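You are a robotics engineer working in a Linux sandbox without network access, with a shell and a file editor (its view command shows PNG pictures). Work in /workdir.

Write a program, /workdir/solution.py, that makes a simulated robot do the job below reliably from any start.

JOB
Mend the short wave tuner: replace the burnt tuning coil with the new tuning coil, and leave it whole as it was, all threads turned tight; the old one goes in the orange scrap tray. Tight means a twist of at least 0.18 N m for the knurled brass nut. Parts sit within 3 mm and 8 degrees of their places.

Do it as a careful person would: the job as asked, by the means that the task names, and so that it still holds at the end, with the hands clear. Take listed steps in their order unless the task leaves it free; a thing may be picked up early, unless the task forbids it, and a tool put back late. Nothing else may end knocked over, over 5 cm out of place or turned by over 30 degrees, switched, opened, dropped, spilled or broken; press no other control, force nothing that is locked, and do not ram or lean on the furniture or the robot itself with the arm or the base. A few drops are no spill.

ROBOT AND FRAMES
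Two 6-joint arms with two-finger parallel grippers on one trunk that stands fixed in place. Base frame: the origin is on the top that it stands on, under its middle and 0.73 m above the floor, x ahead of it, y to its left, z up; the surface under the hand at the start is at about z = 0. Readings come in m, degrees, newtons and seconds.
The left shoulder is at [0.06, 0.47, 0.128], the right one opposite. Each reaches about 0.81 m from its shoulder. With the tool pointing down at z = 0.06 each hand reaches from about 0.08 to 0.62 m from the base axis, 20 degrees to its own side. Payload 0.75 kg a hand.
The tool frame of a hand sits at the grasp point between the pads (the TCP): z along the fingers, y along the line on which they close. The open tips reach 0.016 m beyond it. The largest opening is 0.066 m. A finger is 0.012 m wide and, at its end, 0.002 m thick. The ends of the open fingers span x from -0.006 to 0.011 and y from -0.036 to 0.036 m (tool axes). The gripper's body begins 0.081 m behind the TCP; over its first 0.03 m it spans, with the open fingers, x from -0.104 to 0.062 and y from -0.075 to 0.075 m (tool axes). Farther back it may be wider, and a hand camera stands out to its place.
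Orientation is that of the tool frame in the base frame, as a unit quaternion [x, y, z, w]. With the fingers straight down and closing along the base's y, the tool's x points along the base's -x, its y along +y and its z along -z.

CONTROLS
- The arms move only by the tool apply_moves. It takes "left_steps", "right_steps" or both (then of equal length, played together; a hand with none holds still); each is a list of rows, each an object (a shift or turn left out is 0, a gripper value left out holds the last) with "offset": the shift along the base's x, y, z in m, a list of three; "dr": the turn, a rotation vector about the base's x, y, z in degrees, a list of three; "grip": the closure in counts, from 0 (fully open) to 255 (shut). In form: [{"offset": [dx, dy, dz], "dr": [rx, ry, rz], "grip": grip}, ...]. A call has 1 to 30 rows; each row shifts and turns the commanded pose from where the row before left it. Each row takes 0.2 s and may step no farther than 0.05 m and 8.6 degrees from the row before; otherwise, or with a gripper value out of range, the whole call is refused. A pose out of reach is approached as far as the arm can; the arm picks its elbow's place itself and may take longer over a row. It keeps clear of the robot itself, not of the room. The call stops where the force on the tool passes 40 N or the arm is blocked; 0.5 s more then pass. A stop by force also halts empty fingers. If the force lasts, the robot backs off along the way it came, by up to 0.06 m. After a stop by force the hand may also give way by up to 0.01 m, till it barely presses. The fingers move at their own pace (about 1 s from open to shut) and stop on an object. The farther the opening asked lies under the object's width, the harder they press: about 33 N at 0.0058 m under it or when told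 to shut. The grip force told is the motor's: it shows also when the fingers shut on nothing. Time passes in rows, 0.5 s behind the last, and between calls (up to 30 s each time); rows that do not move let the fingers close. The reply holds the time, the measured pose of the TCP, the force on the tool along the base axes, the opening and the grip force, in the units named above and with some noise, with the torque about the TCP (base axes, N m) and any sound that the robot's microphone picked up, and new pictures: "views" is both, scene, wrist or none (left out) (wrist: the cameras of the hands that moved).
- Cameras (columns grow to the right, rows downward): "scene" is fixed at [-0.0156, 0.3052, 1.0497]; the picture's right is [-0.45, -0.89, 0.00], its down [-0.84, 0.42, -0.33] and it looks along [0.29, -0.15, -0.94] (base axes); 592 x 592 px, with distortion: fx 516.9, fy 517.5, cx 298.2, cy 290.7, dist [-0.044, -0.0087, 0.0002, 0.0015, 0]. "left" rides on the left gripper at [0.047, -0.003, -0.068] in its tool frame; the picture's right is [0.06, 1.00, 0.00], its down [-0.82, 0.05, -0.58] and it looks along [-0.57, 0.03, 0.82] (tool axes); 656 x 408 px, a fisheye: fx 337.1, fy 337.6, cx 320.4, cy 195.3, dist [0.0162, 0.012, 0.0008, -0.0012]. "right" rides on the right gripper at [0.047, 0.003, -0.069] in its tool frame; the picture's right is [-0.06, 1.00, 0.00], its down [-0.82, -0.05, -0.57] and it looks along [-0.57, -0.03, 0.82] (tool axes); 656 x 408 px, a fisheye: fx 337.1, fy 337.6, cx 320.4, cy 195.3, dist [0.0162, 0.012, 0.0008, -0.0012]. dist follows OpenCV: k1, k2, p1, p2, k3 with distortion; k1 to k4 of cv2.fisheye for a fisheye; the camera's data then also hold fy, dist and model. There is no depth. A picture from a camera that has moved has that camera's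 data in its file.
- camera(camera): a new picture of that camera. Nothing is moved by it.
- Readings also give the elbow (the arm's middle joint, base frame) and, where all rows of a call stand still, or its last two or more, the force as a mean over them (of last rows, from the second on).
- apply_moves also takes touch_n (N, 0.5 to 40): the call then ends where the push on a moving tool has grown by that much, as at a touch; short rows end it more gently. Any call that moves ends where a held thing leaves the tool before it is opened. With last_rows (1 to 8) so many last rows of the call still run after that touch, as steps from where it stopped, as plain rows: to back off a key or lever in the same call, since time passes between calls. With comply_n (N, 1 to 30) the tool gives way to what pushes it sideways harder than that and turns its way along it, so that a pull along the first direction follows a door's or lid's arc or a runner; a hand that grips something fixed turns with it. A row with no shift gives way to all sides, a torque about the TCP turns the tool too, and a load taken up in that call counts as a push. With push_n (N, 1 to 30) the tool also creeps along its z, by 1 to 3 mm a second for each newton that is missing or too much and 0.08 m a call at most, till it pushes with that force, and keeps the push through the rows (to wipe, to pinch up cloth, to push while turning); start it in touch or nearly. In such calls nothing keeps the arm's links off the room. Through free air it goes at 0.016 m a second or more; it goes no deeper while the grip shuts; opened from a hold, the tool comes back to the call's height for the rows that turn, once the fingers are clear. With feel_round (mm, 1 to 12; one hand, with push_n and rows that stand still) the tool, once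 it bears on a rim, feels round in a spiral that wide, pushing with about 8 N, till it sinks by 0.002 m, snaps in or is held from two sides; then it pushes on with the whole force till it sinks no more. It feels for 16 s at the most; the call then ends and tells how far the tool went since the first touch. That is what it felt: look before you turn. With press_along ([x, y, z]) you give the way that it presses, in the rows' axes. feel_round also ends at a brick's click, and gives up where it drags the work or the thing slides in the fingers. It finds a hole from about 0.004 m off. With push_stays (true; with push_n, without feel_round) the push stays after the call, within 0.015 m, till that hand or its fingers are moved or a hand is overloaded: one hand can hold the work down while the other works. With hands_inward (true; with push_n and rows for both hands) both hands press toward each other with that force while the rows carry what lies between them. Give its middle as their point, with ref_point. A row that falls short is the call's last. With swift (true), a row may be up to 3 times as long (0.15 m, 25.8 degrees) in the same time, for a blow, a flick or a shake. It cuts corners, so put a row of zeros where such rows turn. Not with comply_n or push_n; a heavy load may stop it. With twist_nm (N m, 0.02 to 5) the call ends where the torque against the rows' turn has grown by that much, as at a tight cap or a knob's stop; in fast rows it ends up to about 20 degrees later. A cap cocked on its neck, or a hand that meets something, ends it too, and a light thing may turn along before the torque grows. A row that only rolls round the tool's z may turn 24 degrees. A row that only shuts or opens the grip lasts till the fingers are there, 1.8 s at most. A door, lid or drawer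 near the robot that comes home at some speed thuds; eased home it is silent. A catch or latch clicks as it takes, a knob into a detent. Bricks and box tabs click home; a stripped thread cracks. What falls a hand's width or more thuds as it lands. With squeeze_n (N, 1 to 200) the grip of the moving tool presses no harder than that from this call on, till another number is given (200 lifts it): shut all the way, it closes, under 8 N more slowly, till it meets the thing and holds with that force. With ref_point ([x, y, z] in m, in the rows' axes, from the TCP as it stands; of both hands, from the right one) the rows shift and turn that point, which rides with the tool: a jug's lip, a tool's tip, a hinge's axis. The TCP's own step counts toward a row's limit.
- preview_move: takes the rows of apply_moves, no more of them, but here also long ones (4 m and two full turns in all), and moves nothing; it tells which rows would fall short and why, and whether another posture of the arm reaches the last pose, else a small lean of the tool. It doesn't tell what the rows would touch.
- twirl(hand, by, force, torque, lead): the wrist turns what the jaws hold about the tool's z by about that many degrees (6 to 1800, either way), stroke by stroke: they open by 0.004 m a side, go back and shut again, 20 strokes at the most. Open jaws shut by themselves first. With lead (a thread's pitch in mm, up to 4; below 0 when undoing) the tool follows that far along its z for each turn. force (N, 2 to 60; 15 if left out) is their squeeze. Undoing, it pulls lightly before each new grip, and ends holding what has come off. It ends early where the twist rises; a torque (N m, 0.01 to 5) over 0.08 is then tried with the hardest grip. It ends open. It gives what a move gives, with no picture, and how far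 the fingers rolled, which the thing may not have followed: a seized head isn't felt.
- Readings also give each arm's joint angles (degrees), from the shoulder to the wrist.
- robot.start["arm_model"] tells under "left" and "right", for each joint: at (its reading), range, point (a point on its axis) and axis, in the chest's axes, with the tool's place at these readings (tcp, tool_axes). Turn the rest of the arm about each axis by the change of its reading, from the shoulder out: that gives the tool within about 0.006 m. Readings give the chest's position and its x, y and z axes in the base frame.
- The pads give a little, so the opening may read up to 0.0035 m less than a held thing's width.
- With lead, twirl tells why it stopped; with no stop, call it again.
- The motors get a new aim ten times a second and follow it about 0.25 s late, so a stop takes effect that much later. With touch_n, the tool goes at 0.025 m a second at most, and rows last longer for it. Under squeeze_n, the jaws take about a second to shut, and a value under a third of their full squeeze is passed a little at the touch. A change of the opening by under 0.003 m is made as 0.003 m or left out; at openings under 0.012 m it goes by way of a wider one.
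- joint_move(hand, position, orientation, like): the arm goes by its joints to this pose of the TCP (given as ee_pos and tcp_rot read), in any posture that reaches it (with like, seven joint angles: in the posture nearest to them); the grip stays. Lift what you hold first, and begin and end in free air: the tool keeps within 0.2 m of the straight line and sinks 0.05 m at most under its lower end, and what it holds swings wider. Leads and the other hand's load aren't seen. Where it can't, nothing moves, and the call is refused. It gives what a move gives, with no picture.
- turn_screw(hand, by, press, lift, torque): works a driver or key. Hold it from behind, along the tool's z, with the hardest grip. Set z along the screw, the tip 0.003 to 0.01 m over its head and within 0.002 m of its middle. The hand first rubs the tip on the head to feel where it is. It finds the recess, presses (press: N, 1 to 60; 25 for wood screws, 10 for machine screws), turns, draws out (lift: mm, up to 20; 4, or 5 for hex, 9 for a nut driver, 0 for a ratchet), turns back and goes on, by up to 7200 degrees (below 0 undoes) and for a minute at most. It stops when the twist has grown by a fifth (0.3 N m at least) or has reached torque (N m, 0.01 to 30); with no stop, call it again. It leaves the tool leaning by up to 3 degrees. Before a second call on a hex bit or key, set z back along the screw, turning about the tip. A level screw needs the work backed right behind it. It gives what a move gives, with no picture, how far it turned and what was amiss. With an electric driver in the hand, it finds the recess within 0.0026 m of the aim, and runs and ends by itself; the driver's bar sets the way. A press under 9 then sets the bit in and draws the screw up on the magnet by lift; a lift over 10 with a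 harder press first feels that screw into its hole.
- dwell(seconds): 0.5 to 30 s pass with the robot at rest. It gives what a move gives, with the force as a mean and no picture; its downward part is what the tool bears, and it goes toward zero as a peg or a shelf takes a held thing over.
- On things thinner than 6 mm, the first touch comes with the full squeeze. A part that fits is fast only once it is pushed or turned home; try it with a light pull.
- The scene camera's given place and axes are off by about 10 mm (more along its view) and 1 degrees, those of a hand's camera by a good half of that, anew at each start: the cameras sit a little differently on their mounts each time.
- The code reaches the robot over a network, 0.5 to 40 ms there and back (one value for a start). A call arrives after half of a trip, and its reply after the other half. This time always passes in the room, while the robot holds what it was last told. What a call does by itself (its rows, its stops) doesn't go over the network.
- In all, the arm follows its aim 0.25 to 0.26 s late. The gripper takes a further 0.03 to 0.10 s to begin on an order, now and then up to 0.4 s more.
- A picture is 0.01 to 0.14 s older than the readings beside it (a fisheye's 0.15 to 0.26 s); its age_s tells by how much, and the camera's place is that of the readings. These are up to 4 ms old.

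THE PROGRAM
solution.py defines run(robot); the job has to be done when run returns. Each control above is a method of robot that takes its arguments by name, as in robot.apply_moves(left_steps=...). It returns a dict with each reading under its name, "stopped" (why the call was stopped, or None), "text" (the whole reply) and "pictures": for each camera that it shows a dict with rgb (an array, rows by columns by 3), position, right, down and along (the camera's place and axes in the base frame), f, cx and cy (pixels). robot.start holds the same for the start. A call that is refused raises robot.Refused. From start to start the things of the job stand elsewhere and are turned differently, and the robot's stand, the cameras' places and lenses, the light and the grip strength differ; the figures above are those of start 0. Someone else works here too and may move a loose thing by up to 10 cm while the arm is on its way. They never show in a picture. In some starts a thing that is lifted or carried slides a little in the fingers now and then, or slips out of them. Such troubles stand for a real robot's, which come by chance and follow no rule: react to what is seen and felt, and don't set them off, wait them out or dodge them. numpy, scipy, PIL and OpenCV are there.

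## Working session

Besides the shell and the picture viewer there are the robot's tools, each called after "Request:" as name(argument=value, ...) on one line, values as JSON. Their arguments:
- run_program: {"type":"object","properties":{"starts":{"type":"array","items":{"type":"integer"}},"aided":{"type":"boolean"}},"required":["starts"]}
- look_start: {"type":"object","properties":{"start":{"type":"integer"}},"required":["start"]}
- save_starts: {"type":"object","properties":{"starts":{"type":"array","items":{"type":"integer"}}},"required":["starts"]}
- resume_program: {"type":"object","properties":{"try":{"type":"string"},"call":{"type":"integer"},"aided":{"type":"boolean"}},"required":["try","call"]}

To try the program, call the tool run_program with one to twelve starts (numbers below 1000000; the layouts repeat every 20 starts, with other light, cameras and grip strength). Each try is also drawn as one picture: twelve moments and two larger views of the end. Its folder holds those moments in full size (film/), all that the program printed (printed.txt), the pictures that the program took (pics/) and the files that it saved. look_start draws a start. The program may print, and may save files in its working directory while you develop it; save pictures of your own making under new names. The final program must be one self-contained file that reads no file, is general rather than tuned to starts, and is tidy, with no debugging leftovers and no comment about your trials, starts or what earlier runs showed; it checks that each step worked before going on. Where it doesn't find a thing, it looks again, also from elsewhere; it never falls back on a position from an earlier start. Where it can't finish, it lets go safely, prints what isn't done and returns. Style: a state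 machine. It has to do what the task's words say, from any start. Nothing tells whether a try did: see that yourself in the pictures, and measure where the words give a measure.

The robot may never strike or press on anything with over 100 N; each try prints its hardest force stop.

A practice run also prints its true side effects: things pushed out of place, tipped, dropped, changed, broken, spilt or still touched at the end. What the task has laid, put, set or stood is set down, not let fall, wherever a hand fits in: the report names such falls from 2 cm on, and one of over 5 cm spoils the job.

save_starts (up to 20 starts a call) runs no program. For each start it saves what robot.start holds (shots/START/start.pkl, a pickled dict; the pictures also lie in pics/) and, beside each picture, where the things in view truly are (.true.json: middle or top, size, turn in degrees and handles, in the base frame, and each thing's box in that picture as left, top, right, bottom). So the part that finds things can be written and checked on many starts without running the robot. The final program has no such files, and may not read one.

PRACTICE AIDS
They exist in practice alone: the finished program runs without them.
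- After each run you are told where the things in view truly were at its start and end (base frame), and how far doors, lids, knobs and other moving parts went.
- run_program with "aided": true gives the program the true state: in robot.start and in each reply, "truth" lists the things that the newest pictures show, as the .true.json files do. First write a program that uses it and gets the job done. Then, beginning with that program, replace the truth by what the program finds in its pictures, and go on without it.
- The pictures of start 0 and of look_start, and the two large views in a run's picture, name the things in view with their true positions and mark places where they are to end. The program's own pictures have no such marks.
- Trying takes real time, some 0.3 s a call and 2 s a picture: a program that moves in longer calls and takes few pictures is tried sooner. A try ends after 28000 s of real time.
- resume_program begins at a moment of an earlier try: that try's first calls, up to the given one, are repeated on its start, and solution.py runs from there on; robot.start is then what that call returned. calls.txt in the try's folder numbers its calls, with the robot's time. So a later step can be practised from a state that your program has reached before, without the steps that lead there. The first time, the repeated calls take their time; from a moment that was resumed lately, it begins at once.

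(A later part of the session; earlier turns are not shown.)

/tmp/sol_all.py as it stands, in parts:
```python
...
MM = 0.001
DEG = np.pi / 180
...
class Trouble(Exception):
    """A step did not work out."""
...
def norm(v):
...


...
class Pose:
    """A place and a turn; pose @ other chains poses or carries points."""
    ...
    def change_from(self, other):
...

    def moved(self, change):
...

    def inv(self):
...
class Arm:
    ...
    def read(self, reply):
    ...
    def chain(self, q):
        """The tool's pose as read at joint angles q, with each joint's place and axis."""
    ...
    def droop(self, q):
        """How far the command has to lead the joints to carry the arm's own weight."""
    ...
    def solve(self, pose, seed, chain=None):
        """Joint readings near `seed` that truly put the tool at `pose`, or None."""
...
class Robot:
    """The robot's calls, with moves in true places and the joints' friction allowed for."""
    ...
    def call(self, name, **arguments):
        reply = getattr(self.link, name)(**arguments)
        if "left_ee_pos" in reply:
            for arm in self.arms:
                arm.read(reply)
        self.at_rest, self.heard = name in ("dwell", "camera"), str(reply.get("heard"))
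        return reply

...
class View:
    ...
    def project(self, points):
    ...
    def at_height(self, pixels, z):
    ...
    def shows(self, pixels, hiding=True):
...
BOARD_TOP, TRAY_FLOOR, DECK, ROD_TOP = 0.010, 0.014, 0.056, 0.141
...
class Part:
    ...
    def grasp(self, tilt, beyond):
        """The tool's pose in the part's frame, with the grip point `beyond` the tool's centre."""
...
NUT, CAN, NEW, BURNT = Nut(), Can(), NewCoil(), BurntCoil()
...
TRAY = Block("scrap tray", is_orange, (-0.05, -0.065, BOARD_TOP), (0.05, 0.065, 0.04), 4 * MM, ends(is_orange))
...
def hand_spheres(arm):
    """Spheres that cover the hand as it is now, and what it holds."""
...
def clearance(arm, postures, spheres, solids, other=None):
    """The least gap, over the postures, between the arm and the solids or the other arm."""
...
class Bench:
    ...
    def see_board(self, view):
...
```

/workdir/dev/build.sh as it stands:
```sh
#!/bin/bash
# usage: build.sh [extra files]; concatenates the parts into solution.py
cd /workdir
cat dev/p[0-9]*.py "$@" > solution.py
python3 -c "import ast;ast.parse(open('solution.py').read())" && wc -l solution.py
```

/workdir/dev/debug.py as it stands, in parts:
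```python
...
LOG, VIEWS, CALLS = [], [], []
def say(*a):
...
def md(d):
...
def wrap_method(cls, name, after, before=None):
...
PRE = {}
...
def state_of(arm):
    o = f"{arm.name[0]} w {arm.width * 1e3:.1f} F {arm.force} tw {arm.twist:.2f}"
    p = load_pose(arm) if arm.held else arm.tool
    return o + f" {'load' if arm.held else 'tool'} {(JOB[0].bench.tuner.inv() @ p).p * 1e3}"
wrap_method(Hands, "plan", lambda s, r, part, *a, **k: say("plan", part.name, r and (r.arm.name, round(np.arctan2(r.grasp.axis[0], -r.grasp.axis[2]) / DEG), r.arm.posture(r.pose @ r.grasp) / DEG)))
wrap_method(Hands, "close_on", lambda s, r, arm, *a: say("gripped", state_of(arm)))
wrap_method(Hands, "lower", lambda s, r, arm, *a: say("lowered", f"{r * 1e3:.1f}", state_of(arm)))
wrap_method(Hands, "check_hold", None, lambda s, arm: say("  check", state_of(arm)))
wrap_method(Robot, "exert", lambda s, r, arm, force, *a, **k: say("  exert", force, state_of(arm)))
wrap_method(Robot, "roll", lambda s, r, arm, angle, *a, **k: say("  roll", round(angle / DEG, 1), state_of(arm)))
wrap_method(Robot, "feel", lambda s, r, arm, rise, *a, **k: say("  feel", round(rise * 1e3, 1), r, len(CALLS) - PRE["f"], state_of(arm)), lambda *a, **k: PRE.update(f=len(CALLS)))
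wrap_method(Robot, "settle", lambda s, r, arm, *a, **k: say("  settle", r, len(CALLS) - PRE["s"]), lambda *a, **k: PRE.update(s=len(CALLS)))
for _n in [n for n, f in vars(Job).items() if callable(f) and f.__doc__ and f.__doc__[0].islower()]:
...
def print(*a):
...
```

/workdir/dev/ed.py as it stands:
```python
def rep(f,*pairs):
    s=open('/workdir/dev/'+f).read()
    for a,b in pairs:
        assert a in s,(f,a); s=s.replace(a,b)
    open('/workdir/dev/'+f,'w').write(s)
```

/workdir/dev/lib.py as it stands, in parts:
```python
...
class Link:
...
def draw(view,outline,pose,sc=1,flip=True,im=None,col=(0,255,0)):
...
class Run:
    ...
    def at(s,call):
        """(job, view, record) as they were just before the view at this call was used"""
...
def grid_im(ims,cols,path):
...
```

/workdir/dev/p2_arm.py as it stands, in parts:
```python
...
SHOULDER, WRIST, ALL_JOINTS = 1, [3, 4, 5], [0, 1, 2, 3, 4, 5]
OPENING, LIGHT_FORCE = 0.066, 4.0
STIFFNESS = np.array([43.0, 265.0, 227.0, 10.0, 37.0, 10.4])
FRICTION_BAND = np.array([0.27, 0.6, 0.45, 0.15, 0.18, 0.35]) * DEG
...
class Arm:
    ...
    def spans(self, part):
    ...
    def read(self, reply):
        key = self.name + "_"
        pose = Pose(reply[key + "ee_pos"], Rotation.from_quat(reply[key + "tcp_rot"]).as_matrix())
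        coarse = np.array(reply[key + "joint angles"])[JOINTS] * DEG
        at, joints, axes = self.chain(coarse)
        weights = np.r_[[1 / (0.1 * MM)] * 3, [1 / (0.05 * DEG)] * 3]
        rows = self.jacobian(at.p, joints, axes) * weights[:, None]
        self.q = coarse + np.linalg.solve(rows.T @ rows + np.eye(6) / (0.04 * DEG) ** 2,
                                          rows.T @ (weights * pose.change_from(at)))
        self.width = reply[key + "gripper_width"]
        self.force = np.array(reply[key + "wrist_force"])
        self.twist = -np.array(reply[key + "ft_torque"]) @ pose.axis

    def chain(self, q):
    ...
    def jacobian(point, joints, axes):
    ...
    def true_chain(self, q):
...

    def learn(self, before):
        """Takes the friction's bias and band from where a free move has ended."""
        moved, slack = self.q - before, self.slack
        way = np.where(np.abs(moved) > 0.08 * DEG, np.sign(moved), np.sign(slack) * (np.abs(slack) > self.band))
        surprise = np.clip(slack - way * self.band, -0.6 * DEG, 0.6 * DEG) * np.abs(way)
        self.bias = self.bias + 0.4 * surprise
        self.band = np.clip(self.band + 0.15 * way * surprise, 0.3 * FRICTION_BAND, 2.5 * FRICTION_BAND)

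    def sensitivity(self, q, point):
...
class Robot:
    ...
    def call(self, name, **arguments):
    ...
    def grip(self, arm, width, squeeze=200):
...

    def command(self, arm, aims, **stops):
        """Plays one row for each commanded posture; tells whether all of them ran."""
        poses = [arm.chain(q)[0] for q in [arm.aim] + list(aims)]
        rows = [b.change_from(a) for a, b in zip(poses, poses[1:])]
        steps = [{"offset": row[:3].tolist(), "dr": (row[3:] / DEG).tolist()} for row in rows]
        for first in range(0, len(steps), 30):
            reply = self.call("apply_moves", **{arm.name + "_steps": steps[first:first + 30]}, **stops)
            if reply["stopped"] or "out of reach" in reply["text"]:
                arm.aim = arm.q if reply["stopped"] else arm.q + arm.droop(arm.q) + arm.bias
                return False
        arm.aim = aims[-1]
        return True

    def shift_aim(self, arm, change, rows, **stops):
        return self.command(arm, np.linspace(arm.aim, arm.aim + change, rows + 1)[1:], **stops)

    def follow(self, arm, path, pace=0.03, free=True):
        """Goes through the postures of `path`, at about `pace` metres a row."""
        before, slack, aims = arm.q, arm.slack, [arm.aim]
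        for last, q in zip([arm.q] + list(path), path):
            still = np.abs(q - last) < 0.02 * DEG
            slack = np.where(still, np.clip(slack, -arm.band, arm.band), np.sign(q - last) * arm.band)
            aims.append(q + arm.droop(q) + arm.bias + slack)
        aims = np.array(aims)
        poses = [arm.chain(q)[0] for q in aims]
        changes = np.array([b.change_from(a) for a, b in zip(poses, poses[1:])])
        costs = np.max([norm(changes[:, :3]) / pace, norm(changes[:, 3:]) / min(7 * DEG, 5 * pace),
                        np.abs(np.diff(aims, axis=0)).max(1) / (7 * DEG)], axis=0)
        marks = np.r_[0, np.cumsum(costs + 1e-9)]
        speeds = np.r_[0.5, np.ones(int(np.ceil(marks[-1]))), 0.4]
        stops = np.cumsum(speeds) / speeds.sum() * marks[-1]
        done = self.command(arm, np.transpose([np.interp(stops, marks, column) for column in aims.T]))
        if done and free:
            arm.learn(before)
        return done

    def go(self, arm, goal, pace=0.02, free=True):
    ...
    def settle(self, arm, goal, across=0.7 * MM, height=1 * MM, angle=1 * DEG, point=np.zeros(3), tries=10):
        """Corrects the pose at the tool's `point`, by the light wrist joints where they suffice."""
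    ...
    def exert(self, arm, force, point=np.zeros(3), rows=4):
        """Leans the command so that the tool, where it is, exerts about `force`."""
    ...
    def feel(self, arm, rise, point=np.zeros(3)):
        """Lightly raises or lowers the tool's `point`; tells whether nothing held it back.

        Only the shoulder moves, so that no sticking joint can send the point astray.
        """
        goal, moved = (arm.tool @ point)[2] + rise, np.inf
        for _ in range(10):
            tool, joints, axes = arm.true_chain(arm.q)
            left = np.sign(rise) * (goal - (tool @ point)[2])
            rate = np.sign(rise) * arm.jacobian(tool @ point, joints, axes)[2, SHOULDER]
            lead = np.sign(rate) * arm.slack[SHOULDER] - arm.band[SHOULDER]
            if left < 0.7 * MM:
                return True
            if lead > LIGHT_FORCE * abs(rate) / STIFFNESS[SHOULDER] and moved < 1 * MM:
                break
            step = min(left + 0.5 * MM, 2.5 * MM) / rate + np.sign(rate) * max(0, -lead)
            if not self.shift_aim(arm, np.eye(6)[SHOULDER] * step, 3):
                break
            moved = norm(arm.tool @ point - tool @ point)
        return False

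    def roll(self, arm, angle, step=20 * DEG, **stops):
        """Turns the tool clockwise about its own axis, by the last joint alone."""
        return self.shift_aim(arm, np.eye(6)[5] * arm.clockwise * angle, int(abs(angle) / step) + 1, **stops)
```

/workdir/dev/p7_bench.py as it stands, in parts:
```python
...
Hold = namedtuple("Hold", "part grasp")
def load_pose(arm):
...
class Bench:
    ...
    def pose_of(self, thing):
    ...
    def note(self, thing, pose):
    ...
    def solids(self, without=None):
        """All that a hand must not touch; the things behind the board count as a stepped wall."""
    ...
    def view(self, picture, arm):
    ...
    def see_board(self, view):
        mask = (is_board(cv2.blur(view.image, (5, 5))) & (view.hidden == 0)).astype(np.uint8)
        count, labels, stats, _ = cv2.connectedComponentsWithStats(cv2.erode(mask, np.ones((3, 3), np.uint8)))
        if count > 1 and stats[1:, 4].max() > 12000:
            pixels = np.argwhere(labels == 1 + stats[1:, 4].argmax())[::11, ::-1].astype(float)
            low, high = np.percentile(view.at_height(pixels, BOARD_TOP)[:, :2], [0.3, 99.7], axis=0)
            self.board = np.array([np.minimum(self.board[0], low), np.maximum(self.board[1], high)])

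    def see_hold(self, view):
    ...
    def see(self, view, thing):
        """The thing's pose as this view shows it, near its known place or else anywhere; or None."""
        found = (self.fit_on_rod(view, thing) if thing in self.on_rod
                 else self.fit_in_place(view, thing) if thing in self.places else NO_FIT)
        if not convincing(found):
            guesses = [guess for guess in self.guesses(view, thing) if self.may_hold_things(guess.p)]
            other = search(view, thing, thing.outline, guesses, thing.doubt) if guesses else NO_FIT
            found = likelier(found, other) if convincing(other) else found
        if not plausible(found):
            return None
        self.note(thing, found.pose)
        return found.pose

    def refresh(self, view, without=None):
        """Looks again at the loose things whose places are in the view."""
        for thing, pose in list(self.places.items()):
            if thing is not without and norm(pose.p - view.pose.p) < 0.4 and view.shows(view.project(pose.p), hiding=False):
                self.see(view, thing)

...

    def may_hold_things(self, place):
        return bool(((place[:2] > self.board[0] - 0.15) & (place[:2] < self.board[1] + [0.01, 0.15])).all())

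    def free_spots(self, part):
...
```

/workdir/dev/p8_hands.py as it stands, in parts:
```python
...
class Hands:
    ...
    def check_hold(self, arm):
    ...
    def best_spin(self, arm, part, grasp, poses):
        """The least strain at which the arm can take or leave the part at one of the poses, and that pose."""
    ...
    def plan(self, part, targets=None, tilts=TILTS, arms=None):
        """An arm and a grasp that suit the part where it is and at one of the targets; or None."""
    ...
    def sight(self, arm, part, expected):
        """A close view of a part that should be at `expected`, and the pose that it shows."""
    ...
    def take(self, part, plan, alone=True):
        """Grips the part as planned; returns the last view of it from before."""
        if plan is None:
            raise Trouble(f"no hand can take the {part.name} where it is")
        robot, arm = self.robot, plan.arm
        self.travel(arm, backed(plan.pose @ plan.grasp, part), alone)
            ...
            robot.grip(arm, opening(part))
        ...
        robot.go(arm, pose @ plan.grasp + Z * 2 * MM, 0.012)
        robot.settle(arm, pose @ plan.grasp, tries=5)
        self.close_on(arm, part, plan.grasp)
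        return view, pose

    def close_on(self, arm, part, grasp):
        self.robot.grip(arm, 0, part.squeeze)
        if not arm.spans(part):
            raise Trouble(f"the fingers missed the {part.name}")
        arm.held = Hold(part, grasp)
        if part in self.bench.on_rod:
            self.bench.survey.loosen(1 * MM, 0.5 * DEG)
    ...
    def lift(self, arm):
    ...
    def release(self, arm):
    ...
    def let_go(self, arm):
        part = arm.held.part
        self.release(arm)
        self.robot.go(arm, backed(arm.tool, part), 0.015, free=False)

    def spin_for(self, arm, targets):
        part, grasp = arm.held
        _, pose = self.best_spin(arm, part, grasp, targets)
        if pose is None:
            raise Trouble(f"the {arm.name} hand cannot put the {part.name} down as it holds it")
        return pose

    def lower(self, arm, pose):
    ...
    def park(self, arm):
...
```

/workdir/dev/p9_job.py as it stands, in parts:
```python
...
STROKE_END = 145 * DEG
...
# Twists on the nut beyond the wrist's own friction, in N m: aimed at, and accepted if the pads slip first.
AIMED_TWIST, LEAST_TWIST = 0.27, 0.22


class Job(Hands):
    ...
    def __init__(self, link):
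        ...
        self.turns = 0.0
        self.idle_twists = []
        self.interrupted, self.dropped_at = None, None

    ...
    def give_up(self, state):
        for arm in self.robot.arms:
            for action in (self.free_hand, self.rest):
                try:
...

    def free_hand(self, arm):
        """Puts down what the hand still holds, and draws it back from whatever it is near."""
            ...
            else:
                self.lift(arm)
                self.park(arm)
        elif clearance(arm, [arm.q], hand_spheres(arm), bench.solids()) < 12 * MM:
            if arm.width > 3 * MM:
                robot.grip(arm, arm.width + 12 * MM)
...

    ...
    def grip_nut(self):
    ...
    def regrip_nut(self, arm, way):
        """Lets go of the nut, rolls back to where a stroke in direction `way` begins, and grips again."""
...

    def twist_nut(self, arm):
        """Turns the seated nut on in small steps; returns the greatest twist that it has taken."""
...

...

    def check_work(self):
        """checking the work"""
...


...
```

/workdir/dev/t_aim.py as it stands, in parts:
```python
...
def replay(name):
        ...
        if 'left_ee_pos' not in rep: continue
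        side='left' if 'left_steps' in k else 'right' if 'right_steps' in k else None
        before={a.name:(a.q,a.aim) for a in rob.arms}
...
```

```bash
cd /workdir/dev; cat > t_aim2.py <<'EOF'
from lib import *
def replay(name,mode):
    r=Run(name); rob=Robot(Link(r.d['start'])); out=[]
    for i,(n,k,rep) in enumerate(r.calls):
        if 'left_ee_pos' not in rep: continue
        side='left' if 'left_steps' in k else 'right' if 'right_steps' in k else None
        before={a.name:(a.q,a.aim) for a in rob.arms}
        for a in rob.arms: a.read(rep)
        if side is None: continue
        a=getattr(rob,side); pose=a.chain(a.aim)[0]; aim=a.aim
        for row in k[side+'_steps']:
            if 'offset' in row:
                pose=pose.moved(np.r_[row['offset'],np.array(row['dr'])*DEG]); aim=a.solve(pose,aim,a.chain)
        if rep['stopped']:
            aim={'q':a.q,'droop':a.q+a.droop(a.q),'keep':np.r_[a.aim[:5],a.q[5]]}[mode]
        a.aim=aim
        out.append(dict(i=i+1,side=side,slack=(a.aim-a.q-a.droop(a.q))/DEG,stopped=bool(rep['stopped']),w=a.width,q=a.q/DEG,droop=a.droop(a.q)/DEG))
    return out
name=sys.argv[1]; R=[replay(name,m) for m in ('q','droop','keep')]
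np.set_printoptions(precision=1,formatter={'float':'{:+.1f}'.format})
for a,b,c in zip(*R):
    if int(sys.argv[2])<=a['i']<=int(sys.argv[3]) and (a['w']>0.035 or a['stopped']) : print(a['i'],a['side'][0],'S' if a['stopped'] else ' ',f"roll{a['q'][5]:5.0f}",a['slack'],b['slack'],c['slack'], a['droop'] if a['stopped'] else '')
EOF
python3 t_aim2.py 018_start5 535 630
```

```text
536 r   roll  145 [+0.3 +0.1 +0.4 +0.4 -0.5 +0.3] [+0.3 +0.1 +0.4 +0.4 -0.5 +0.3] [+0.3 +0.1 +0.4 +0.4 -0.5 +0.3] 
537 r   roll -144 [+0.3 +0.1 +0.3 +0.0 -0.7 -0.5] [+0.3 +0.1 +0.3 +0.0 -0.7 -0.5] [+0.3 +0.1 +0.3 +0.0 -0.7 -0.5] 
540 r   roll -144 [+0.3 +0.1 +0.4 +0.2 -0.9 +0.8] [+0.3 +0.1 +0.4 +0.2 -0.9 +0.8] [+0.3 +0.1 +0.4 +0.2 -0.9 +0.8] 
541 r   roll -144 [+0.3 +0.1 +0.5 +0.2 -0.5 +0.0] [+0.3 +0.1 +0.5 +0.2 -0.5 +0.0] [+0.3 +0.1 +0.5 +0.2 -0.5 +0.0] 
542 r   roll -144 [+0.3 +0.1 +0.5 -0.2 -0.5 +0.0] [+0.3 +0.1 +0.5 -0.2 -0.5 +0.0] [+0.3 +0.1 +0.5 -0.2 -0.5 +0.0] 
543 r   roll -144 [+0.3 +0.1 +0.5 -0.2 -0.7 +0.2] [+0.3 +0.1 +0.5 -0.2 -0.7 +0.2] [+0.3 +0.1 +0.5 -0.2 -0.7 +0.2] 
549 r   roll  145 [+0.3 +0.1 +0.5 +0.1 -0.6 +0.3] [+0.3 +0.1 +0.5 +0.1 -0.6 +0.3] [+0.3 +0.1 +0.5 +0.1 -0.6 +0.3] 
550 r   roll -145 [+0.3 +0.1 +0.2 -0.1 -0.5 -0.1] [+0.3 +0.1 +0.2 -0.1 -0.5 -0.1] [+0.3 +0.1 +0.2 -0.1 -0.5 -0.1] 
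553 r   roll -146 [+0.0 +0.1 -0.2 +0.0 -0.1 +0.3] [+0.0 +0.1 -0.2 +0.0 -0.1 +0.3] [+0.0 +0.1 -0.2 +0.0 -0.1 +0.3] 
556 r S roll  -28 [+0.0 +1.1 +0.6 -0.0 +0.0 -0.0] [+0.0 -0.0 +0.0 +0.0 -0.0 -0.0] [+0.3 +0.9 +0.1 -0.3 +0.1 -0.0] [+0.0 -1.1 -0.6 +0.0 -0.0 +0.0]
581 r   roll  -12 [+0.0 +0.2 +0.5 +0.6 -0.4 +0.1] [+0.2 -0.7 -0.2 +0.1 -0.3 +0.3] [+0.4 +0.1 -0.1 +0.2 -0.2 +0.2] 
582 r   roll -145 [+0.4 +0.1 +2.4 -1.4 -2.8 +0.3] [-0.3 +0.9 -1.1 +0.1 +0.8 -0.5] [+0.3 +0.4 +1.1 -0.7 -1.7 -0.2] 
585 r   roll -146 [+0.3 +0.0 +2.5 -1.3 -2.7 +0.6] [-0.3 +0.8 -1.0 +0.2 +0.8 -0.1] [+0.2 +0.4 +1.2 -0.6 -1.6 +0.1] 
586 r   roll -146 [+0.3 -0.3 +3.1 -1.1 -2.9 +0.7] [-0.3 +1.1 -1.4 +0.4 +1.0 +0.3] [+0.2 +0.3 +1.3 -0.4 -1.7 +0.3] 
587 l   roll   -2 [+0.2 +0.7 -0.2 -0.5 -0.3 +0.5] [+0.2 +0.7 -0.2 -0.5 -0.3 +0.5] [+0.2 +0.7 -0.2 -0.5 -0.3 +0.5] 
588 r   roll    4 [-0.0 -0.0 +1.4 +0.8 -0.7 +0.4] [+0.4 -0.7 +0.1 -0.1 -0.2 +0.9] [+0.4 +0.0 +0.4 +0.3 -0.2 +0.6] 
589 r   roll    5 [-0.0 +0.0 +1.3 +0.8 -0.6 +0.3] [+0.3 -0.6 +0.1 -0.1 -0.1 +0.8] [+0.4 +0.1 +0.4 +0.2 -0.1 +0.5] 
592 r   roll    4 [-0.3 +1.5 +1.0 +0.7 -0.3 -0.3] [+0.1 +0.6 +0.1 -0.1 +0.1 +0.2] [+0.1 +1.4 +0.2 +0.2 +0.1 -0.1] 
593 r   roll    4 [-0.4 +1.2 +1.3 +1.0 -0.6 -0.5] [-0.1 +0.3 +0.4 +0.1 -0.2 +0.0] [-0.0 +1.1 +0.5 +0.5 -0.2 -0.3] 
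594 r   roll    4 [-0.6 +1.2 +0.8 +0.9 -0.0 -0.2] [-0.2 +0.2 -0.1 +0.0 +0.3 +0.3] [-0.2 +1.1 +0.0 +0.3 +0.4 -0.0] 
595 r   roll    4 [-0.7 +1.2 +0.4 +1.0 -0.5 +0.1] [-0.3 +0.3 -0.5 +0.1 -0.1 +0.7] [-0.3 +1.2 -0.4 +0.4 -0.1 +0.3] 
596 r   roll    4 [-0.6 +1.2 +1.2 +1.0 -0.4 -0.5] [-0.3 +0.2 +0.3 +0.1 -0.1 +0.1] [-0.2 +1.1 +0.4 +0.4 -0.1 -0.3] 
599 r   roll    4 [-0.2 +0.6 +0.6 +0.7 -0.3 -0.1] [+0.2 -0.3 -0.2 -0.1 +0.0 +0.4] [+0.2 +0.6 -0.1 +0.2 +0.0 +0.1] 
600 r   roll -146 [+0.2 +0.1 +2.4 -1.2 -2.7 +0.6] [-0.4 +0.8 -1.0 +0.3 +0.8 -0.1] [+0.1 +0.4 +1.1 -0.5 -1.6 +0.1] 
603 r   roll -146 [+0.8 -0.0 +2.3 -1.2 -2.5 +1.0] [+0.2 +0.8 -1.1 +0.2 +1.0 +0.3] [+0.7 +0.3 +1.0 -0.6 -1.4 +0.5] 
604 r   roll -146 [+1.0 -0.0 +2.4 -1.6 -2.6 +1.2] [+0.4 +0.7 -1.0 -0.1 +0.9 +0.6] [+0.9 +0.3 +1.1 -0.9 -1.5 +0.8] 
605 r   roll -145 [+0.9 -0.2 +2.9 -1.4 -3.1 +1.1] [+0.3 +0.5 -0.5 +0.0 +0.4 +0.4] [+0.8 +0.1 +1.5 -0.7 -2.0 +0.6] 
606 r   roll -145 [+0.9 -0.1 +2.7 -1.2 -2.7 +1.1] [+0.2 +0.6 -0.7 +0.2 +0.8 +0.4] [+0.7 +0.2 +1.3 -0.6 -1.6 +0.6] 
609 r S roll -139 [+0.0 +1.1 +0.6 -0.0 -0.0 +0.0] [+0.0 +0.0 -0.0 -0.0 +0.0 -0.0] [+0.4 +0.5 +1.6 -0.5 -1.3 +0.0] [+0.0 -1.1 -0.6 +0.0 +0.0 -0.0]
618 r   roll -137 [+0.1 +0.5 +0.9 -0.0 -0.1 +0.6] [+0.2 -0.6 +0.3 -0.1 -0.1 +0.6] [+0.6 -0.0 +1.9 -0.5 -1.3 +0.6] 
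619 r   roll -137 [+0.1 +0.1 +0.4 +0.1 -0.2 +0.7] [+0.1 -0.8 -0.5 +0.0 -0.1 +0.7] [+0.5 -0.5 +1.4 -0.4 -1.4 +0.7] 
620 r   roll   -3 [-0.2 -0.9 +3.7 +0.9 -3.6 +1.2] [+0.3 +0.8 -1.3 -0.2 +0.9 +1.7] [+0.2 -0.2 +2.8 +0.7 -2.5 +1.1] 
621 r   roll   -3 [-0.2 -0.9 +3.8 +1.0 -3.6 +1.1] [+0.3 +0.8 -1.3 -0.2 +0.9 +1.6] [+0.1 -0.2 +2.8 +0.7 -2.5 +1.1] 
624 r   roll   -2 [-1.3 -0.9 +3.0 +1.1 -2.8 +0.4] [-0.0 -0.0 -0.0 -0.1 +0.5 +1.8] [-0.7 -0.5 +2.8 +0.9 -2.2 +0.6] 
```

```bash
cd /workdir/dev
cat > t_a.py <<'EOF'
from lib import *
r=Run('018_start0'); ims=[]
for c in (288,449,133,258):
    job,v,rec=r.at(c); job.bench.see_board(v); print(c,job.bench.board.ravel())
    im=draw(v,NUT.outline,job.bench.places.get(NUT,Pose())); ims.append(im)
grid_im(ims,2,'/tmp/a.png')
EOF
python3 t_a.py
```

```text
288 [ 0.3  -0.34  0.52  0.14]
449 [ 0.44 -0.34  0.52 -0.11]
133 [ 0.2  -0.32  0.51  0.15]
258 [ 0.34 -0.2   0.53  0.35]
```

View /tmp/a.png

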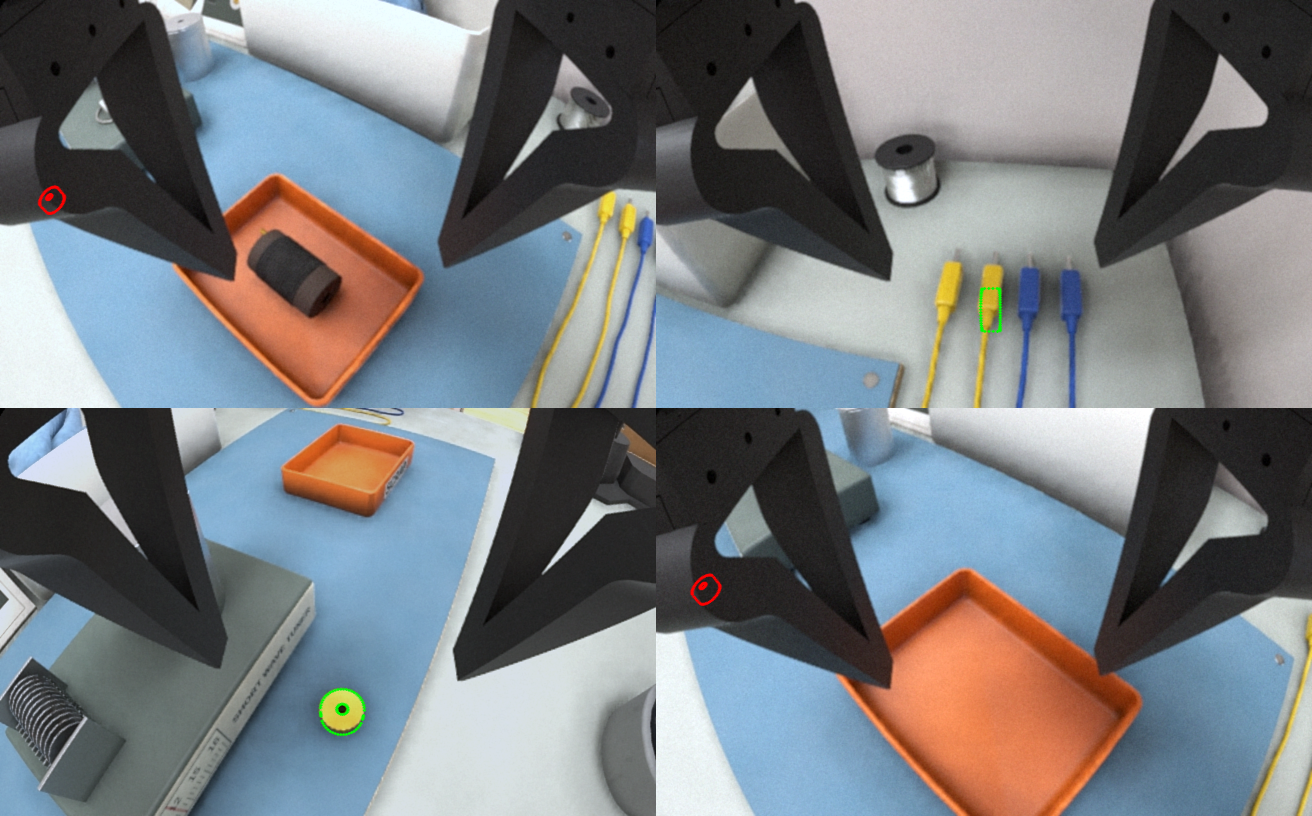

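```bash
cd /workdir/dev; cat > /tmp/e.py <<'EOF'
from ed import rep
rep('p2_arm.py',
('OPENING, LIGHT_FORCE = 0.066, 4.0','OPENING, LIGHT_PUSH, LIGHT_PULL = 0.066, 4.5, 7.0'),
('''        self.force = np.array(reply[key + "wrist_force"])
        self.twist = -np.array(reply[key + "ft_torque"]) @ pose.axis
''','''        wrench, by_shoulder = np.r_[reply[key + "wrist_force"], reply[key + "ft_torque"]], rows[:, SHOULDER] / weights
        self.upthrust = wrench @ by_shoulder / by_shoulder[2]
        self.twist = -wrench[3:] @ pose.axis
'''),
('''    def learn(self, before):
        """Takes the friction's bias and band from where a free move has ended."""
        moved, slack = self.q - before, self.slack
        way = np.where(np.abs(moved) > 0.08 * DEG, np.sign(moved), np.sign(slack) * (np.abs(slack) > self.band))
        surprise = np.clip(slack - way * self.band, -0.6 * DEG, 0.6 * DEG) * np.abs(way)
        self.bias = self.bias + 0.4 * surprise
        self.band = np.clip(self.band + 0.15 * way * surprise, 0.3 * FRICTION_BAND, 2.5 * FRICTION_BAND)
''','''    def learn(self, way):
        """Takes the friction's bias and band from the end of a free move, in which the joints last went `way`."""
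        surprise = np.clip(self.slack - way * self.band, -0.6 * DEG, 0.6 * DEG) * np.abs(way)
        self.bias = self.bias + 0.35 * surprise
        self.band = np.clip(self.band + 0.15 * way * surprise, 0.5 * FRICTION_BAND, 2.5 * FRICTION_BAND)
'''),
('''                arm.aim = arm.q if reply["stopped"] else arm.q + arm.droop(arm.q) + arm.bias
''','''                arm.aim = arm.q + 0.7 * arm.droop(arm.q)
'''),
('''    def command(self, arm, aims, **stops):''','''    def command(self, arm, aims):'''),
('''steps[first:first + 30]}, **stops)''','''steps[first:first + 30]})'''),
('''    def shift_aim(self, arm, change, rows, **stops):
        return self.command(arm, np.linspace(arm.aim, arm.aim + change, rows + 1)[1:], **stops)
''','''    def shift_aim(self, arm, change, rows):
        return self.command(arm, np.linspace(arm.aim, arm.aim + change, rows + 1)[1:])
'''),
('''        before, slack, aims = arm.q, arm.slack, [arm.aim]
        for last, q in zip([arm.q] + list(path), path):
            still = np.abs(q - last) < 0.02 * DEG
            slack = np.where(still, np.clip(slack, -arm.band, arm.band), np.sign(q - last) * arm.band)
''','''        slack, aims = arm.slack, [arm.aim]
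        for last, q in zip([arm.q] + list(path), path):
            way = np.sign(q - last) * (np.abs(q - last) > 0.02 * DEG)
            slack = np.where(way, way * arm.band, np.clip(slack, -arm.band / 2, arm.band / 2))
'''),
('arm.learn(before)','arm.learn(way)'),
('''        goal, moved = (arm.tool @ point)[2] + rise, np.inf
        for _ in range(10):
            tool, joints, axes = arm.true_chain(arm.q)
            left = np.sign(rise) * (goal - (tool @ point)[2])
            rate = np.sign(rise) * arm.jacobian(tool @ point, joints, axes)[2, SHOULDER]
            lead = np.sign(rate) * arm.slack[SHOULDER] - arm.band[SHOULDER]
            if left < 0.7 * MM:
                return True
            if lead > LIGHT_FORCE * abs(rate) / STIFFNESS[SHOULDER] and moved < 1 * MM:
                break
            step = min(left + 0.5 * MM, 2.5 * MM) / rate + np.sign(rate) * max(0, -lead)
''','''        way, goal, moved = np.sign(rise), (arm.tool @ point)[2] + rise, np.inf
        for _ in range(8 + int(abs(rise) / (2 * MM))):
            tool, joints, axes = arm.true_chain(arm.q)
            left = way * (goal - (tool @ point)[2])
            rate = way * arm.jacobian(tool @ point, joints, axes)[2, SHOULDER]
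            lead = np.sign(rate) * arm.slack[SHOULDER] - arm.band[SHOULDER]
            if left < 0.7 * MM:
                return True
            if moved < 1 * MM and not -LIGHT_PULL < arm.upthrust < LIGHT_PUSH and way * arm.upthrust < 0:
                break
            step = min(left + 0.5 * MM, 2 * MM) / rate + np.sign(rate) * max(0, -lead) * 0.7
'''),
('''    def roll(self, arm, angle, step=20 * DEG, **stops):''','''    def roll(self, arm, angle, step=20 * DEG):'''),
('''int(abs(angle) / step) + 1, **stops)''','''int(abs(angle) / step) + 1)'''),
)
rep('p7_bench.py',
('''            low, high = np.percentile(view.at_height(pixels, BOARD_TOP)[:, :2], [0.3, 99.7], axis=0)
            self.board = np.array([np.minimum(self.board[0], low), np.maximum(self.board[1], high)])
''','''            points = view.at_height(pixels, BOARD_TOP)
            near = points[norm(points - view.pose.p) < 1.8 * view.pose.p[2], :2]
            if len(near) > 100:
                low, high = np.percentile(near, [0.3, 99.7], axis=0)
                self.board = np.array([np.minimum(self.board[0], low), np.maximum(self.board[1], high)])
'''),
('''as this view shows it, near its known place or else anywhere; or None."""''','''as this view shows it, at its known place or else within a push of it; or None."""'''),
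('''if self.may_hold_things(guess.p)]''','''if self.may_be_at(thing, guess.p)]'''),
('''        self.note(thing, found.pose)
        return found.pose
''','''        self.note(thing, found.pose)
        return self.places.get(thing, found.pose)
'''),
('''view.shows(view.project(pose.p), hiding=False):''','''view.shows(view.project(pose.p), thing is not TRAY):'''),
('''    def may_hold_things(self, place):
        return bool(((place[:2] > self.board[0] - 0.15) & (place[:2] < self.board[1] + [0.01, 0.15])).all())
''','''    def may_be_at(self, thing, place):
        known = self.pose_of(thing)
        if known is not None and norm((place - known.p)[:2]) > 0.16:
            return False
        return bool(((place[:2] > self.board[0] - [0.1, 0.1]) & (place[:2] < self.board[1] + [0, 0.1])).all())
'''),
)
rep('p8_hands.py',
('''        _, pose = self.best_spin(arm, part, grasp, targets)
        if pose is None:
            raise Trouble(f"the {arm.name} hand cannot put the {part.name} down as it holds it")
        return pose
''','''        for spare in (0, 5 * MM):
            _, pose = self.best_spin(arm, part, grasp, [target + Z * spare for target in targets])
            if pose is not None:
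                return pose - Z * spare
        raise Trouble(f"the {arm.name} hand cannot put the {part.name} down as it holds it")
'''),
('''        robot.settle(arm, pose @ plan.grasp, tries=5)
        self.close_on(arm, part, plan.grasp)
        return view, pose

    def close_on(self, arm, part, grasp):
        self.robot.grip(arm, 0, part.squeeze)
        if not arm.spans(part):
            raise Trouble(f"the fingers missed the {part.name}")
        arm.held = Hold(part, grasp)
''','''        self.close_on(arm, part, pose, plan.grasp)
        return view, pose

    def close_on(self, arm, part, pose, grasp):
        self.robot.settle(arm, pose @ grasp, across=0.8 * MM, height=1.2 * MM, angle=1.5 * DEG, tries=7)
        if norm(arm.tool.p - pose @ grasp.p) > 3.5 * MM:
            raise Trouble(f"the fingers do not get round the {part.name}")
        self.robot.grip(arm, 0, part.squeeze)
        if not arm.spans(part):
            raise Trouble(f"the fingers missed the {part.name}")
        arm.held = Hold(part, grasp + Z * (pose.inv() @ arm.tool.p - grasp.p)[2])
'''),
)
rep('p9_job.py',
('''AIMED_TWIST, LEAST_TWIST = 0.27, 0.22
''','''AIMED_TWIST, LEAST_TWIST = 0.28, 0.21
SEAT_STIFFNESS = 0.025 / DEG
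'''),
('''        self.idle_twists = []
''','''        self.twists = []
'''),
('''for action in (self.free_hand, self.rest):''','''for action in (self.free_hand, self.put_down_here, self.rest):'''),
('''    def free_hand(self, arm):''','''    def gap(self, arm):
        return clearance(arm, [arm.q], hand_spheres(arm), self.bench.solids())

    def put_down_here(self, arm):
        """Lowers what the hand holds, as it hangs, on to whatever is below."""
        if arm.held:
            for _ in range(8):
                self.robot.go(arm, arm.tool - Z * max(0, self.gap(arm) - 8 * MM), 0.012)
            self.robot.feel(arm, -0.02)
            self.let_go(arm)

    def free_hand(self, arm):'''),
('''                self.lift(arm)
                self.park(arm)
        elif clearance(arm, [arm.q], hand_spheres(arm), bench.solids()) < 12 * MM:
''','''                if self.gap(arm) < 12 * MM:
                    self.lift(arm)
                self.park(arm)
        elif self.gap(arm) < 12 * MM:
'''),
('''        self.release(arm)
        robot.roll(arm, -way * STROKE_END - arm.rolled)
        _, nut = self.sight(arm, NUT, arm.tool @ grasp.inv())
        robot.settle(arm, nut @ grasp, across=0.8 * MM, height=1.3 * MM, angle=2 * DEG, tries=4)
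        self.close_on(arm, NUT, grasp)
''','''        place = load_pose(arm).p
        self.release(arm)
        robot.roll(arm, -way * STROKE_END - arm.rolled)
        _, nut = self.sight(arm, NUT, Pose(place, (arm.tool @ grasp.inv()).R))
        self.close_on(arm, NUT, nut, grasp)
'''),
)
s=open('p9_job.py').read()
a=s.index('    def twist_nut(self, arm):'); b=s.index('    def check_work(self):')
s=s[:a]+'''    def screw_on(self, arm):
        """One stroke, in steps that shrink as the twist grows; returns the greatest twist that the nut took."""
        robot, begun, loaded = self.robot, arm.rolled, 0.0
        robot.exert(arm, -Z * 1)
        twist = best = 0.0
        while arm.rolled < STROKE_END and best < AIMED_TWIST and loaded < 14 * DEG:
            step, place = np.clip((AIMED_TWIST + 0.02 - twist) / SEAT_STIFFNESS, 1.2 * DEG, 11 * DEG), arm.tool.p
            robot.roll(arm, step)
            self.check_hold(arm)
            self.twists.append(arm.twist)
            friction = min(np.median(self.twists), 0.13)
            twist = arm.twist - friction
            if twist > LEAST_TWIST - 0.04:
                twist = np.mean([twist] + [robot.twist_at_rest(arm) - friction for _ in range(3)])
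                best, loaded = max(best, twist), loaded + step
            if norm(arm.tool.p - place) > 2.5 * MM:
                break
        self.turns += (arm.rolled - begun) / (2 * np.pi)
        return best

    def tighten_nut(self):
        """screwing the nut tight"""
        if NUT not in self.bench.on_rod:
            return self.lay_on_nut
        arm = self.grip_nut()
        for _ in range(14):
            self.regrip_nut(arm, 1)
            twist = self.screw_on(arm)
            if twist > LEAST_TWIST:
                print(f"The nut took {twist:.2f} N m after {self.turns:.1f} turns.")
                self.let_go(arm)
                return self.check_work
        self.lift(arm)
        raise Trouble("the nut does not get tight")

'''+s[b:]
open('p9_job.py','w').write(s)
s=open('p2_arm.py').read()
s=s.rstrip('\n')+'''

    def twist_at_rest(self, arm):
        self.call("dwell", seconds=0.5)
        return arm.twist


'''
open('p2_arm.py','w').write(s)
rep('debug.py',('''F {arm.force} tw''','''up {arm.upthrust:.1f} tw'''),
('''wrap_method(Hands, "check_hold", None, lambda s, arm: say("  check", state_of(arm)))
''','''wrap_method(Robot, "twist_at_rest", lambda s, r, arm: say(f"    rest {r:.2f}"))
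'''),
('''say("  settle", r, len(CALLS) - PRE["s"])''','''say("  settle", r, len(CALLS) - PRE["s"], md(a[0].change_from(arm.tool)))'''),
('''lambda s, r, arm, *a: say("gripped"''','''lambda s, r, arm, *a: say("gripped"'''))
EOF
python3 /tmp/e.py 2>&1 || true; cp /tmp/e.py ./e_tmp.py; python3 e_tmp.py; rm e_tmp.py; cd ..; dev/build.sh dev/debug.py; grep -n "\.force" dev/p*.py
```

```text
Traceback (most recent call last):
  File "/tmp/e.py", line 1, in <module>
    from ed import rep
ModuleNotFoundError: No module named 'ed'
2076 solution.py
```

```bash
cd /workdir/dev; python3 - <<'EOF'
from ed import rep
rep('p9_job.py',
('''        robot, begun, loaded = self.robot, arm.rolled, 0.0
''','''        robot, begun, place = self.robot, arm.rolled, arm.tool.p
'''),
('''        twist = best = 0.0
        while arm.rolled < STROKE_END and best < AIMED_TWIST and loaded < 14 * DEG:
            step, place = np.clip((AIMED_TWIST + 0.02 - twist) / SEAT_STIFFNESS, 1.2 * DEG, 11 * DEG), arm.tool.p
''','''        twist = best = loaded = 0.0
        while arm.rolled < STROKE_END and best < AIMED_TWIST and loaded < 14 * DEG:
            step = np.clip((AIMED_TWIST + 0.02 - twist) / SEAT_STIFFNESS, 1.2 * DEG, 11 * DEG)
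'''),
('''            if norm(arm.tool.p - place) > 2.5 * MM:
''','''            if norm((arm.tool.p - place)[:2]) > 4 * MM:
'''))
EOF
cd ..; dev/build.sh dev/debug.py
```

```text
2076 solution.py
```

Request:
run_program(starts=[0,2,10,16], aided=true)

```text
start 0: the program ran to its end; ended at 891 s after 772 calls; force stops 0; side effects: none; picture: runs/019_start0/film.png
truly, at the start (base frame, m): screening can middle [0.345, 0.06, 0.092], turned -90.0 degrees; new tuning coil middle [0.284, 0.272, 0.026], turned -174.0 degrees; knurled brass nut middle [0.345, 0.06, 0.134], turned -90.0 degrees; orange scrap tray top [0.345, -0.18, 0.014], turned -90.0 degrees; tuner case middle [0.345, 0.1, 0.076], turned -90.0 degrees; orange scrap tray middle [0.345, -0.18, 0.025], turned -90.0 degrees; tuner repair board middle [0.365, 0.1, 0.01], turned -90.0 degrees; tuner leaflet middle [0.645, 0.328, 0.133], turned -90.0 degrees; blue antistatic t-shirt middle [0.635, -0.018, 0.049], its own corners (two of the hem, then the upper outer ends) [[0.543, -0.026, 0.01], [0.645, 0.002, 0.007], [0.554, -0.146, 0.017], [0.567, 0.042, 0.006]], the middle of its top edge [0.743, -0.049, 0.01], 12% lying open; washing basket middle [0.643, -0.04, 0.06], turned -90.0 degrees; yellow measuring lead middle [0.462, -0.372, 0.002]
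truly, at the end (base frame, m): screening can middle [0.345, 0.059, 0.092], turned -97.0 degrees; knurled brass nut middle [0.345, 0.059, 0.134], turned -112.0 degrees; burnt tuning coil middle [0.342, -0.184, 0.03], turned 180.0 degrees; orange scrap tray top [0.345, -0.181, 0.014], turned -90.0 degrees; blue measuring lead middle [0.461, -0.425, 0.002]; yellow measuring lead middle [0.462, -0.372, 0.002]; orange scrap tray middle [0.345, -0.181, 0.025], turned -90.0 degrees; black measuring lead middle [0.461, 0.572, 0.002]; tuner case middle [0.345, 0.099, 0.076], turned -90.0 degrees; red measuring lead middle [0.461, 0.625, 0.002]; blue test plug middle [0.592, -0.411, 0.007], turned -90.0 degrees; yellow test plug middle [0.592, -0.386, 0.007], turned -90.0 degrees; blue test plug middle [0.592, -0.439, 0.007], turned -90.0 degrees; yellow test plug middle [0.592, -0.358, 0.007], turned -90.0 degrees; tuner repair board middle [0.365, 0.099, 0.01], turned -90.0 degrees; tuner leaflet middle [0.645, 0.328, 0.133], turned -90.0 degrees
764 The nut took 0.30 N m after 6.2 turns.
772 The tuner is mended.
calls 772 views 68 cpu 16

start 2: the program ran to its end; ended at 949 s after 820 calls; force stops 0; side effects: none; picture: runs/019_start2/film.png
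truly, at the start (base frame, m): screening can middle [0.345, -0.04, 0.092], turned -90.0 degrees; new tuning coil middle [0.265, 0.208, 0.026], turned 176.0 degrees; knurled brass nut middle [0.345, -0.04, 0.134], turned -90.0 degrees; orange scrap tray top [0.345, -0.28, 0.014], turned -90.0 degrees; tuner case middle [0.345, 0.0, 0.076], turned -90.0 degrees; orange scrap tray middle [0.345, -0.28, 0.025], turned -90.0 degrees; tuner repair board middle [0.365, 0.0, 0.01], turned -90.0 degrees; tuner leaflet middle [0.645, 0.228, 0.133], turned -90.0 degrees; blue antistatic t-shirt middle [0.635, -0.118, 0.049], its own corners (two of the hem, then the upper outer ends) [[0.543, -0.126, 0.01], [0.645, -0.098, 0.007], [0.554, -0.246, 0.017], [0.567, -0.058, 0.006]], the middle of its top edge [0.743, -0.149, 0.01], 12% lying open; washing basket middle [0.643, -0.14, 0.06], turned -90.0 degrees; yellow measuring lead middle [0.462, -0.472, 0.002]
truly, at the end (base frame, m): screening can middle [0.345, -0.041, 0.092], turned -59.0 degrees; new tuning coil middle [0.345, -0.041, 0.088], turned 90.0 degrees; knurled brass nut middle [0.345, -0.041, 0.134], turned -132.0 degrees; burnt tuning coil middle [0.339, -0.284, 0.03], turned 0.0 degrees; orange scrap tray top [0.345, -0.281, 0.014], turned -90.0 degrees; orange scrap tray middle [0.345, -0.281, 0.025], turned -90.0 degrees; black measuring lead middle [0.461, 0.472, 0.002]; yellow measuring lead middle [0.462, -0.472, 0.002]; red measuring lead middle [0.461, 0.525, 0.002]; blue measuring lead middle [0.461, -0.525, 0.002]; yellow test plug middle [0.592, -0.458, 0.007], turned -90.0 degrees; black test plug middle [0.592, 0.458, 0.007], turned -90.0 degrees; black test plug middle [0.592, 0.486, 0.007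], turned -90.0 degrees; yellow test plug middle [0.592, -0.486, 0.007], turned -90.0 degrees; red test plug middle [0.592, 0.511, 0.007], turned -90.0 degrees; blue test plug middle [0.592, -0.511, 0.007], turned -90.0 degrees
236 Trouble in putting the burnt coil in the scrap tray: the burnt coil does not come free
812 The nut took 0.33 N m after 6.1 turns.
820 The tuner is mended.
calls 820 views 72 cpu 16

start 10: the program ran to its end; ended at 890 s after 747 calls; force stops 0; side effects: none; picture: runs/019_start10/film.png
truly, at the start (base frame, m): screening can middle [0.345, -0.04, 0.092], turned -90.0 degrees; new tuning coil middle [0.294, 0.243, 0.026], turned 176.0 degrees; knurled brass nut middle [0.345, -0.04, 0.134], turned -90.0 degrees; orange scrap tray top [0.345, -0.28, 0.014], turned -90.0 degrees; tuner case middle [0.345, 0.0, 0.076], turned -90.0 degrees; tuner repair board middle [0.365, 0.0, 0.01], turned -90.0 degrees; orange scrap tray middle [0.345, -0.28, 0.025], turned -90.0 degrees; blue antistatic t-shirt middle [0.635, -0.118, 0.049], its own corners (two of the hem, then the upper outer ends) [[0.543, -0.126, 0.01], [0.645, -0.098, 0.007], [0.554, -0.246, 0.017], [0.567, -0.058, 0.006]], the middle of its top edge [0.743, -0.149, 0.01], 12% lying open; washing basket middle [0.643, -0.14, 0.06], turned -90.0 degrees; tuner leaflet middle [0.645, 0.228, 0.133], turned -90.0 degrees
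truly, at the end (base frame, m): screening can middle [0.345, -0.04, 0.092], turned -44.0 degrees; new tuning coil middle [0.345, -0.041, 0.088], turned 91.0 degrees; knurled brass nut middle [0.345, -0.041, 0.134], turned 162.0 degrees; burnt tuning coil middle [0.347, -0.283, 0.03], turned 178.0 degrees; orange scrap tray top [0.345, -0.28, 0.014], turned -90.0 degrees; orange scrap tray middle [0.345, -0.28, 0.025], turned -90.0 degrees; yellow measuring lead middle [0.462, -0.472, 0.002]; black measuring lead middle [0.461, 0.472, 0.002]; blue measuring lead middle [0.461, -0.525, 0.002]; red measuring lead middle [0.461, 0.525, 0.002]; yellow test plug middle [0.592, -0.458, 0.007], turned -90.0 degrees; yellow test plug middle [0.592, -0.486, 0.007], turned -90.0 degrees; black test plug middle [0.592, 0.458, 0.007], turned -90.0 degrees; black test plug middle [0.592, 0.486, 0.007], turned -90.0 degrees; blue test plug middle [0.592, -0.511, 0.007], turned -90.0 degrees; red test plug middle [0.592, 0.511, 0.007], turned -90.0 degrees
739 The nut took 0.21 N m after 6.0 turns.
747 The tuner is mended.
calls 747 views 71 cpu 16

start 16: the program ran to its end; ended at 969 s after 817 calls; force stops 0; side effects: none; picture: runs/019_start16/film.png
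truly, at the start (base frame, m): screening can middle [0.345, 0.06, 0.092], turned -90.0 degrees; new tuning coil middle [0.382, 0.266, 0.026], turned 176.0 degrees; knurled brass nut middle [0.345, 0.06, 0.134], turned -90.0 degrees; orange scrap tray top [0.345, -0.18, 0.014], turned -90.0 degrees; tuner case middle [0.345, 0.1, 0.076], turned -90.0 degrees; orange scrap tray middle [0.345, -0.18, 0.025], turned -90.0 degrees; tuner repair board middle [0.365, 0.1, 0.01], turned -90.0 degrees; tuner leaflet middle [0.645, 0.328, 0.133], turned -90.0 degrees; blue antistatic t-shirt middle [0.635, -0.018, 0.049], its own corners (two of the hem, then the upper outer ends) [[0.543, -0.026, 0.01], [0.645, 0.002, 0.007], [0.554, -0.146, 0.017], [0.567, 0.042, 0.006]], the middle of its top edge [0.743, -0.049, 0.01], 12% lying open; washing basket middle [0.643, -0.04, 0.06], turned -90.0 degrees
truly, at the end (base frame, m): screening can middle [0.345, 0.06, 0.092], turned -89.0 degrees; knurled brass nut middle [0.344, 0.06, 0.134], turned -109.0 degrees; burnt tuning coil middle [0.346, -0.179, 0.03], turned 0.0 degrees; orange scrap tray top [0.345, -0.18, 0.014], turned -90.0 degrees; blue measuring lead middle [0.461, -0.425, 0.002]; yellow measuring lead middle [0.462, -0.372, 0.002]; orange scrap tray middle [0.345, -0.18, 0.025], turned -90.0 degrees; black measuring lead middle [0.461, 0.572, 0.002]; tuner case middle [0.344, 0.1, 0.076], turned -90.0 degrees; red measuring lead middle [0.461, 0.625, 0.002]; yellow test plug middle [0.592, -0.386, 0.007], turned -90.0 degrees; blue test plug middle [0.592, -0.411, 0.007], turned -90.0 degrees; yellow test plug middle [0.592, -0.358, 0.007], turned -90.0 degrees; blue test plug middle [0.592, -0.439, 0.007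], turned -90.0 degrees; tuner repair board middle [0.365, 0.1, 0.01], turned -90.0 degrees; tuner leaflet middle [0.645, 0.328, 0.133], turned -90.0 degrees
290 Trouble in putting the new coil on the rod: the left hand did not get where it had to go
809 The nut took 0.24 N m after 6.1 turns.
817 The tuner is mended.
calls 817 views 76 cpu 17
```

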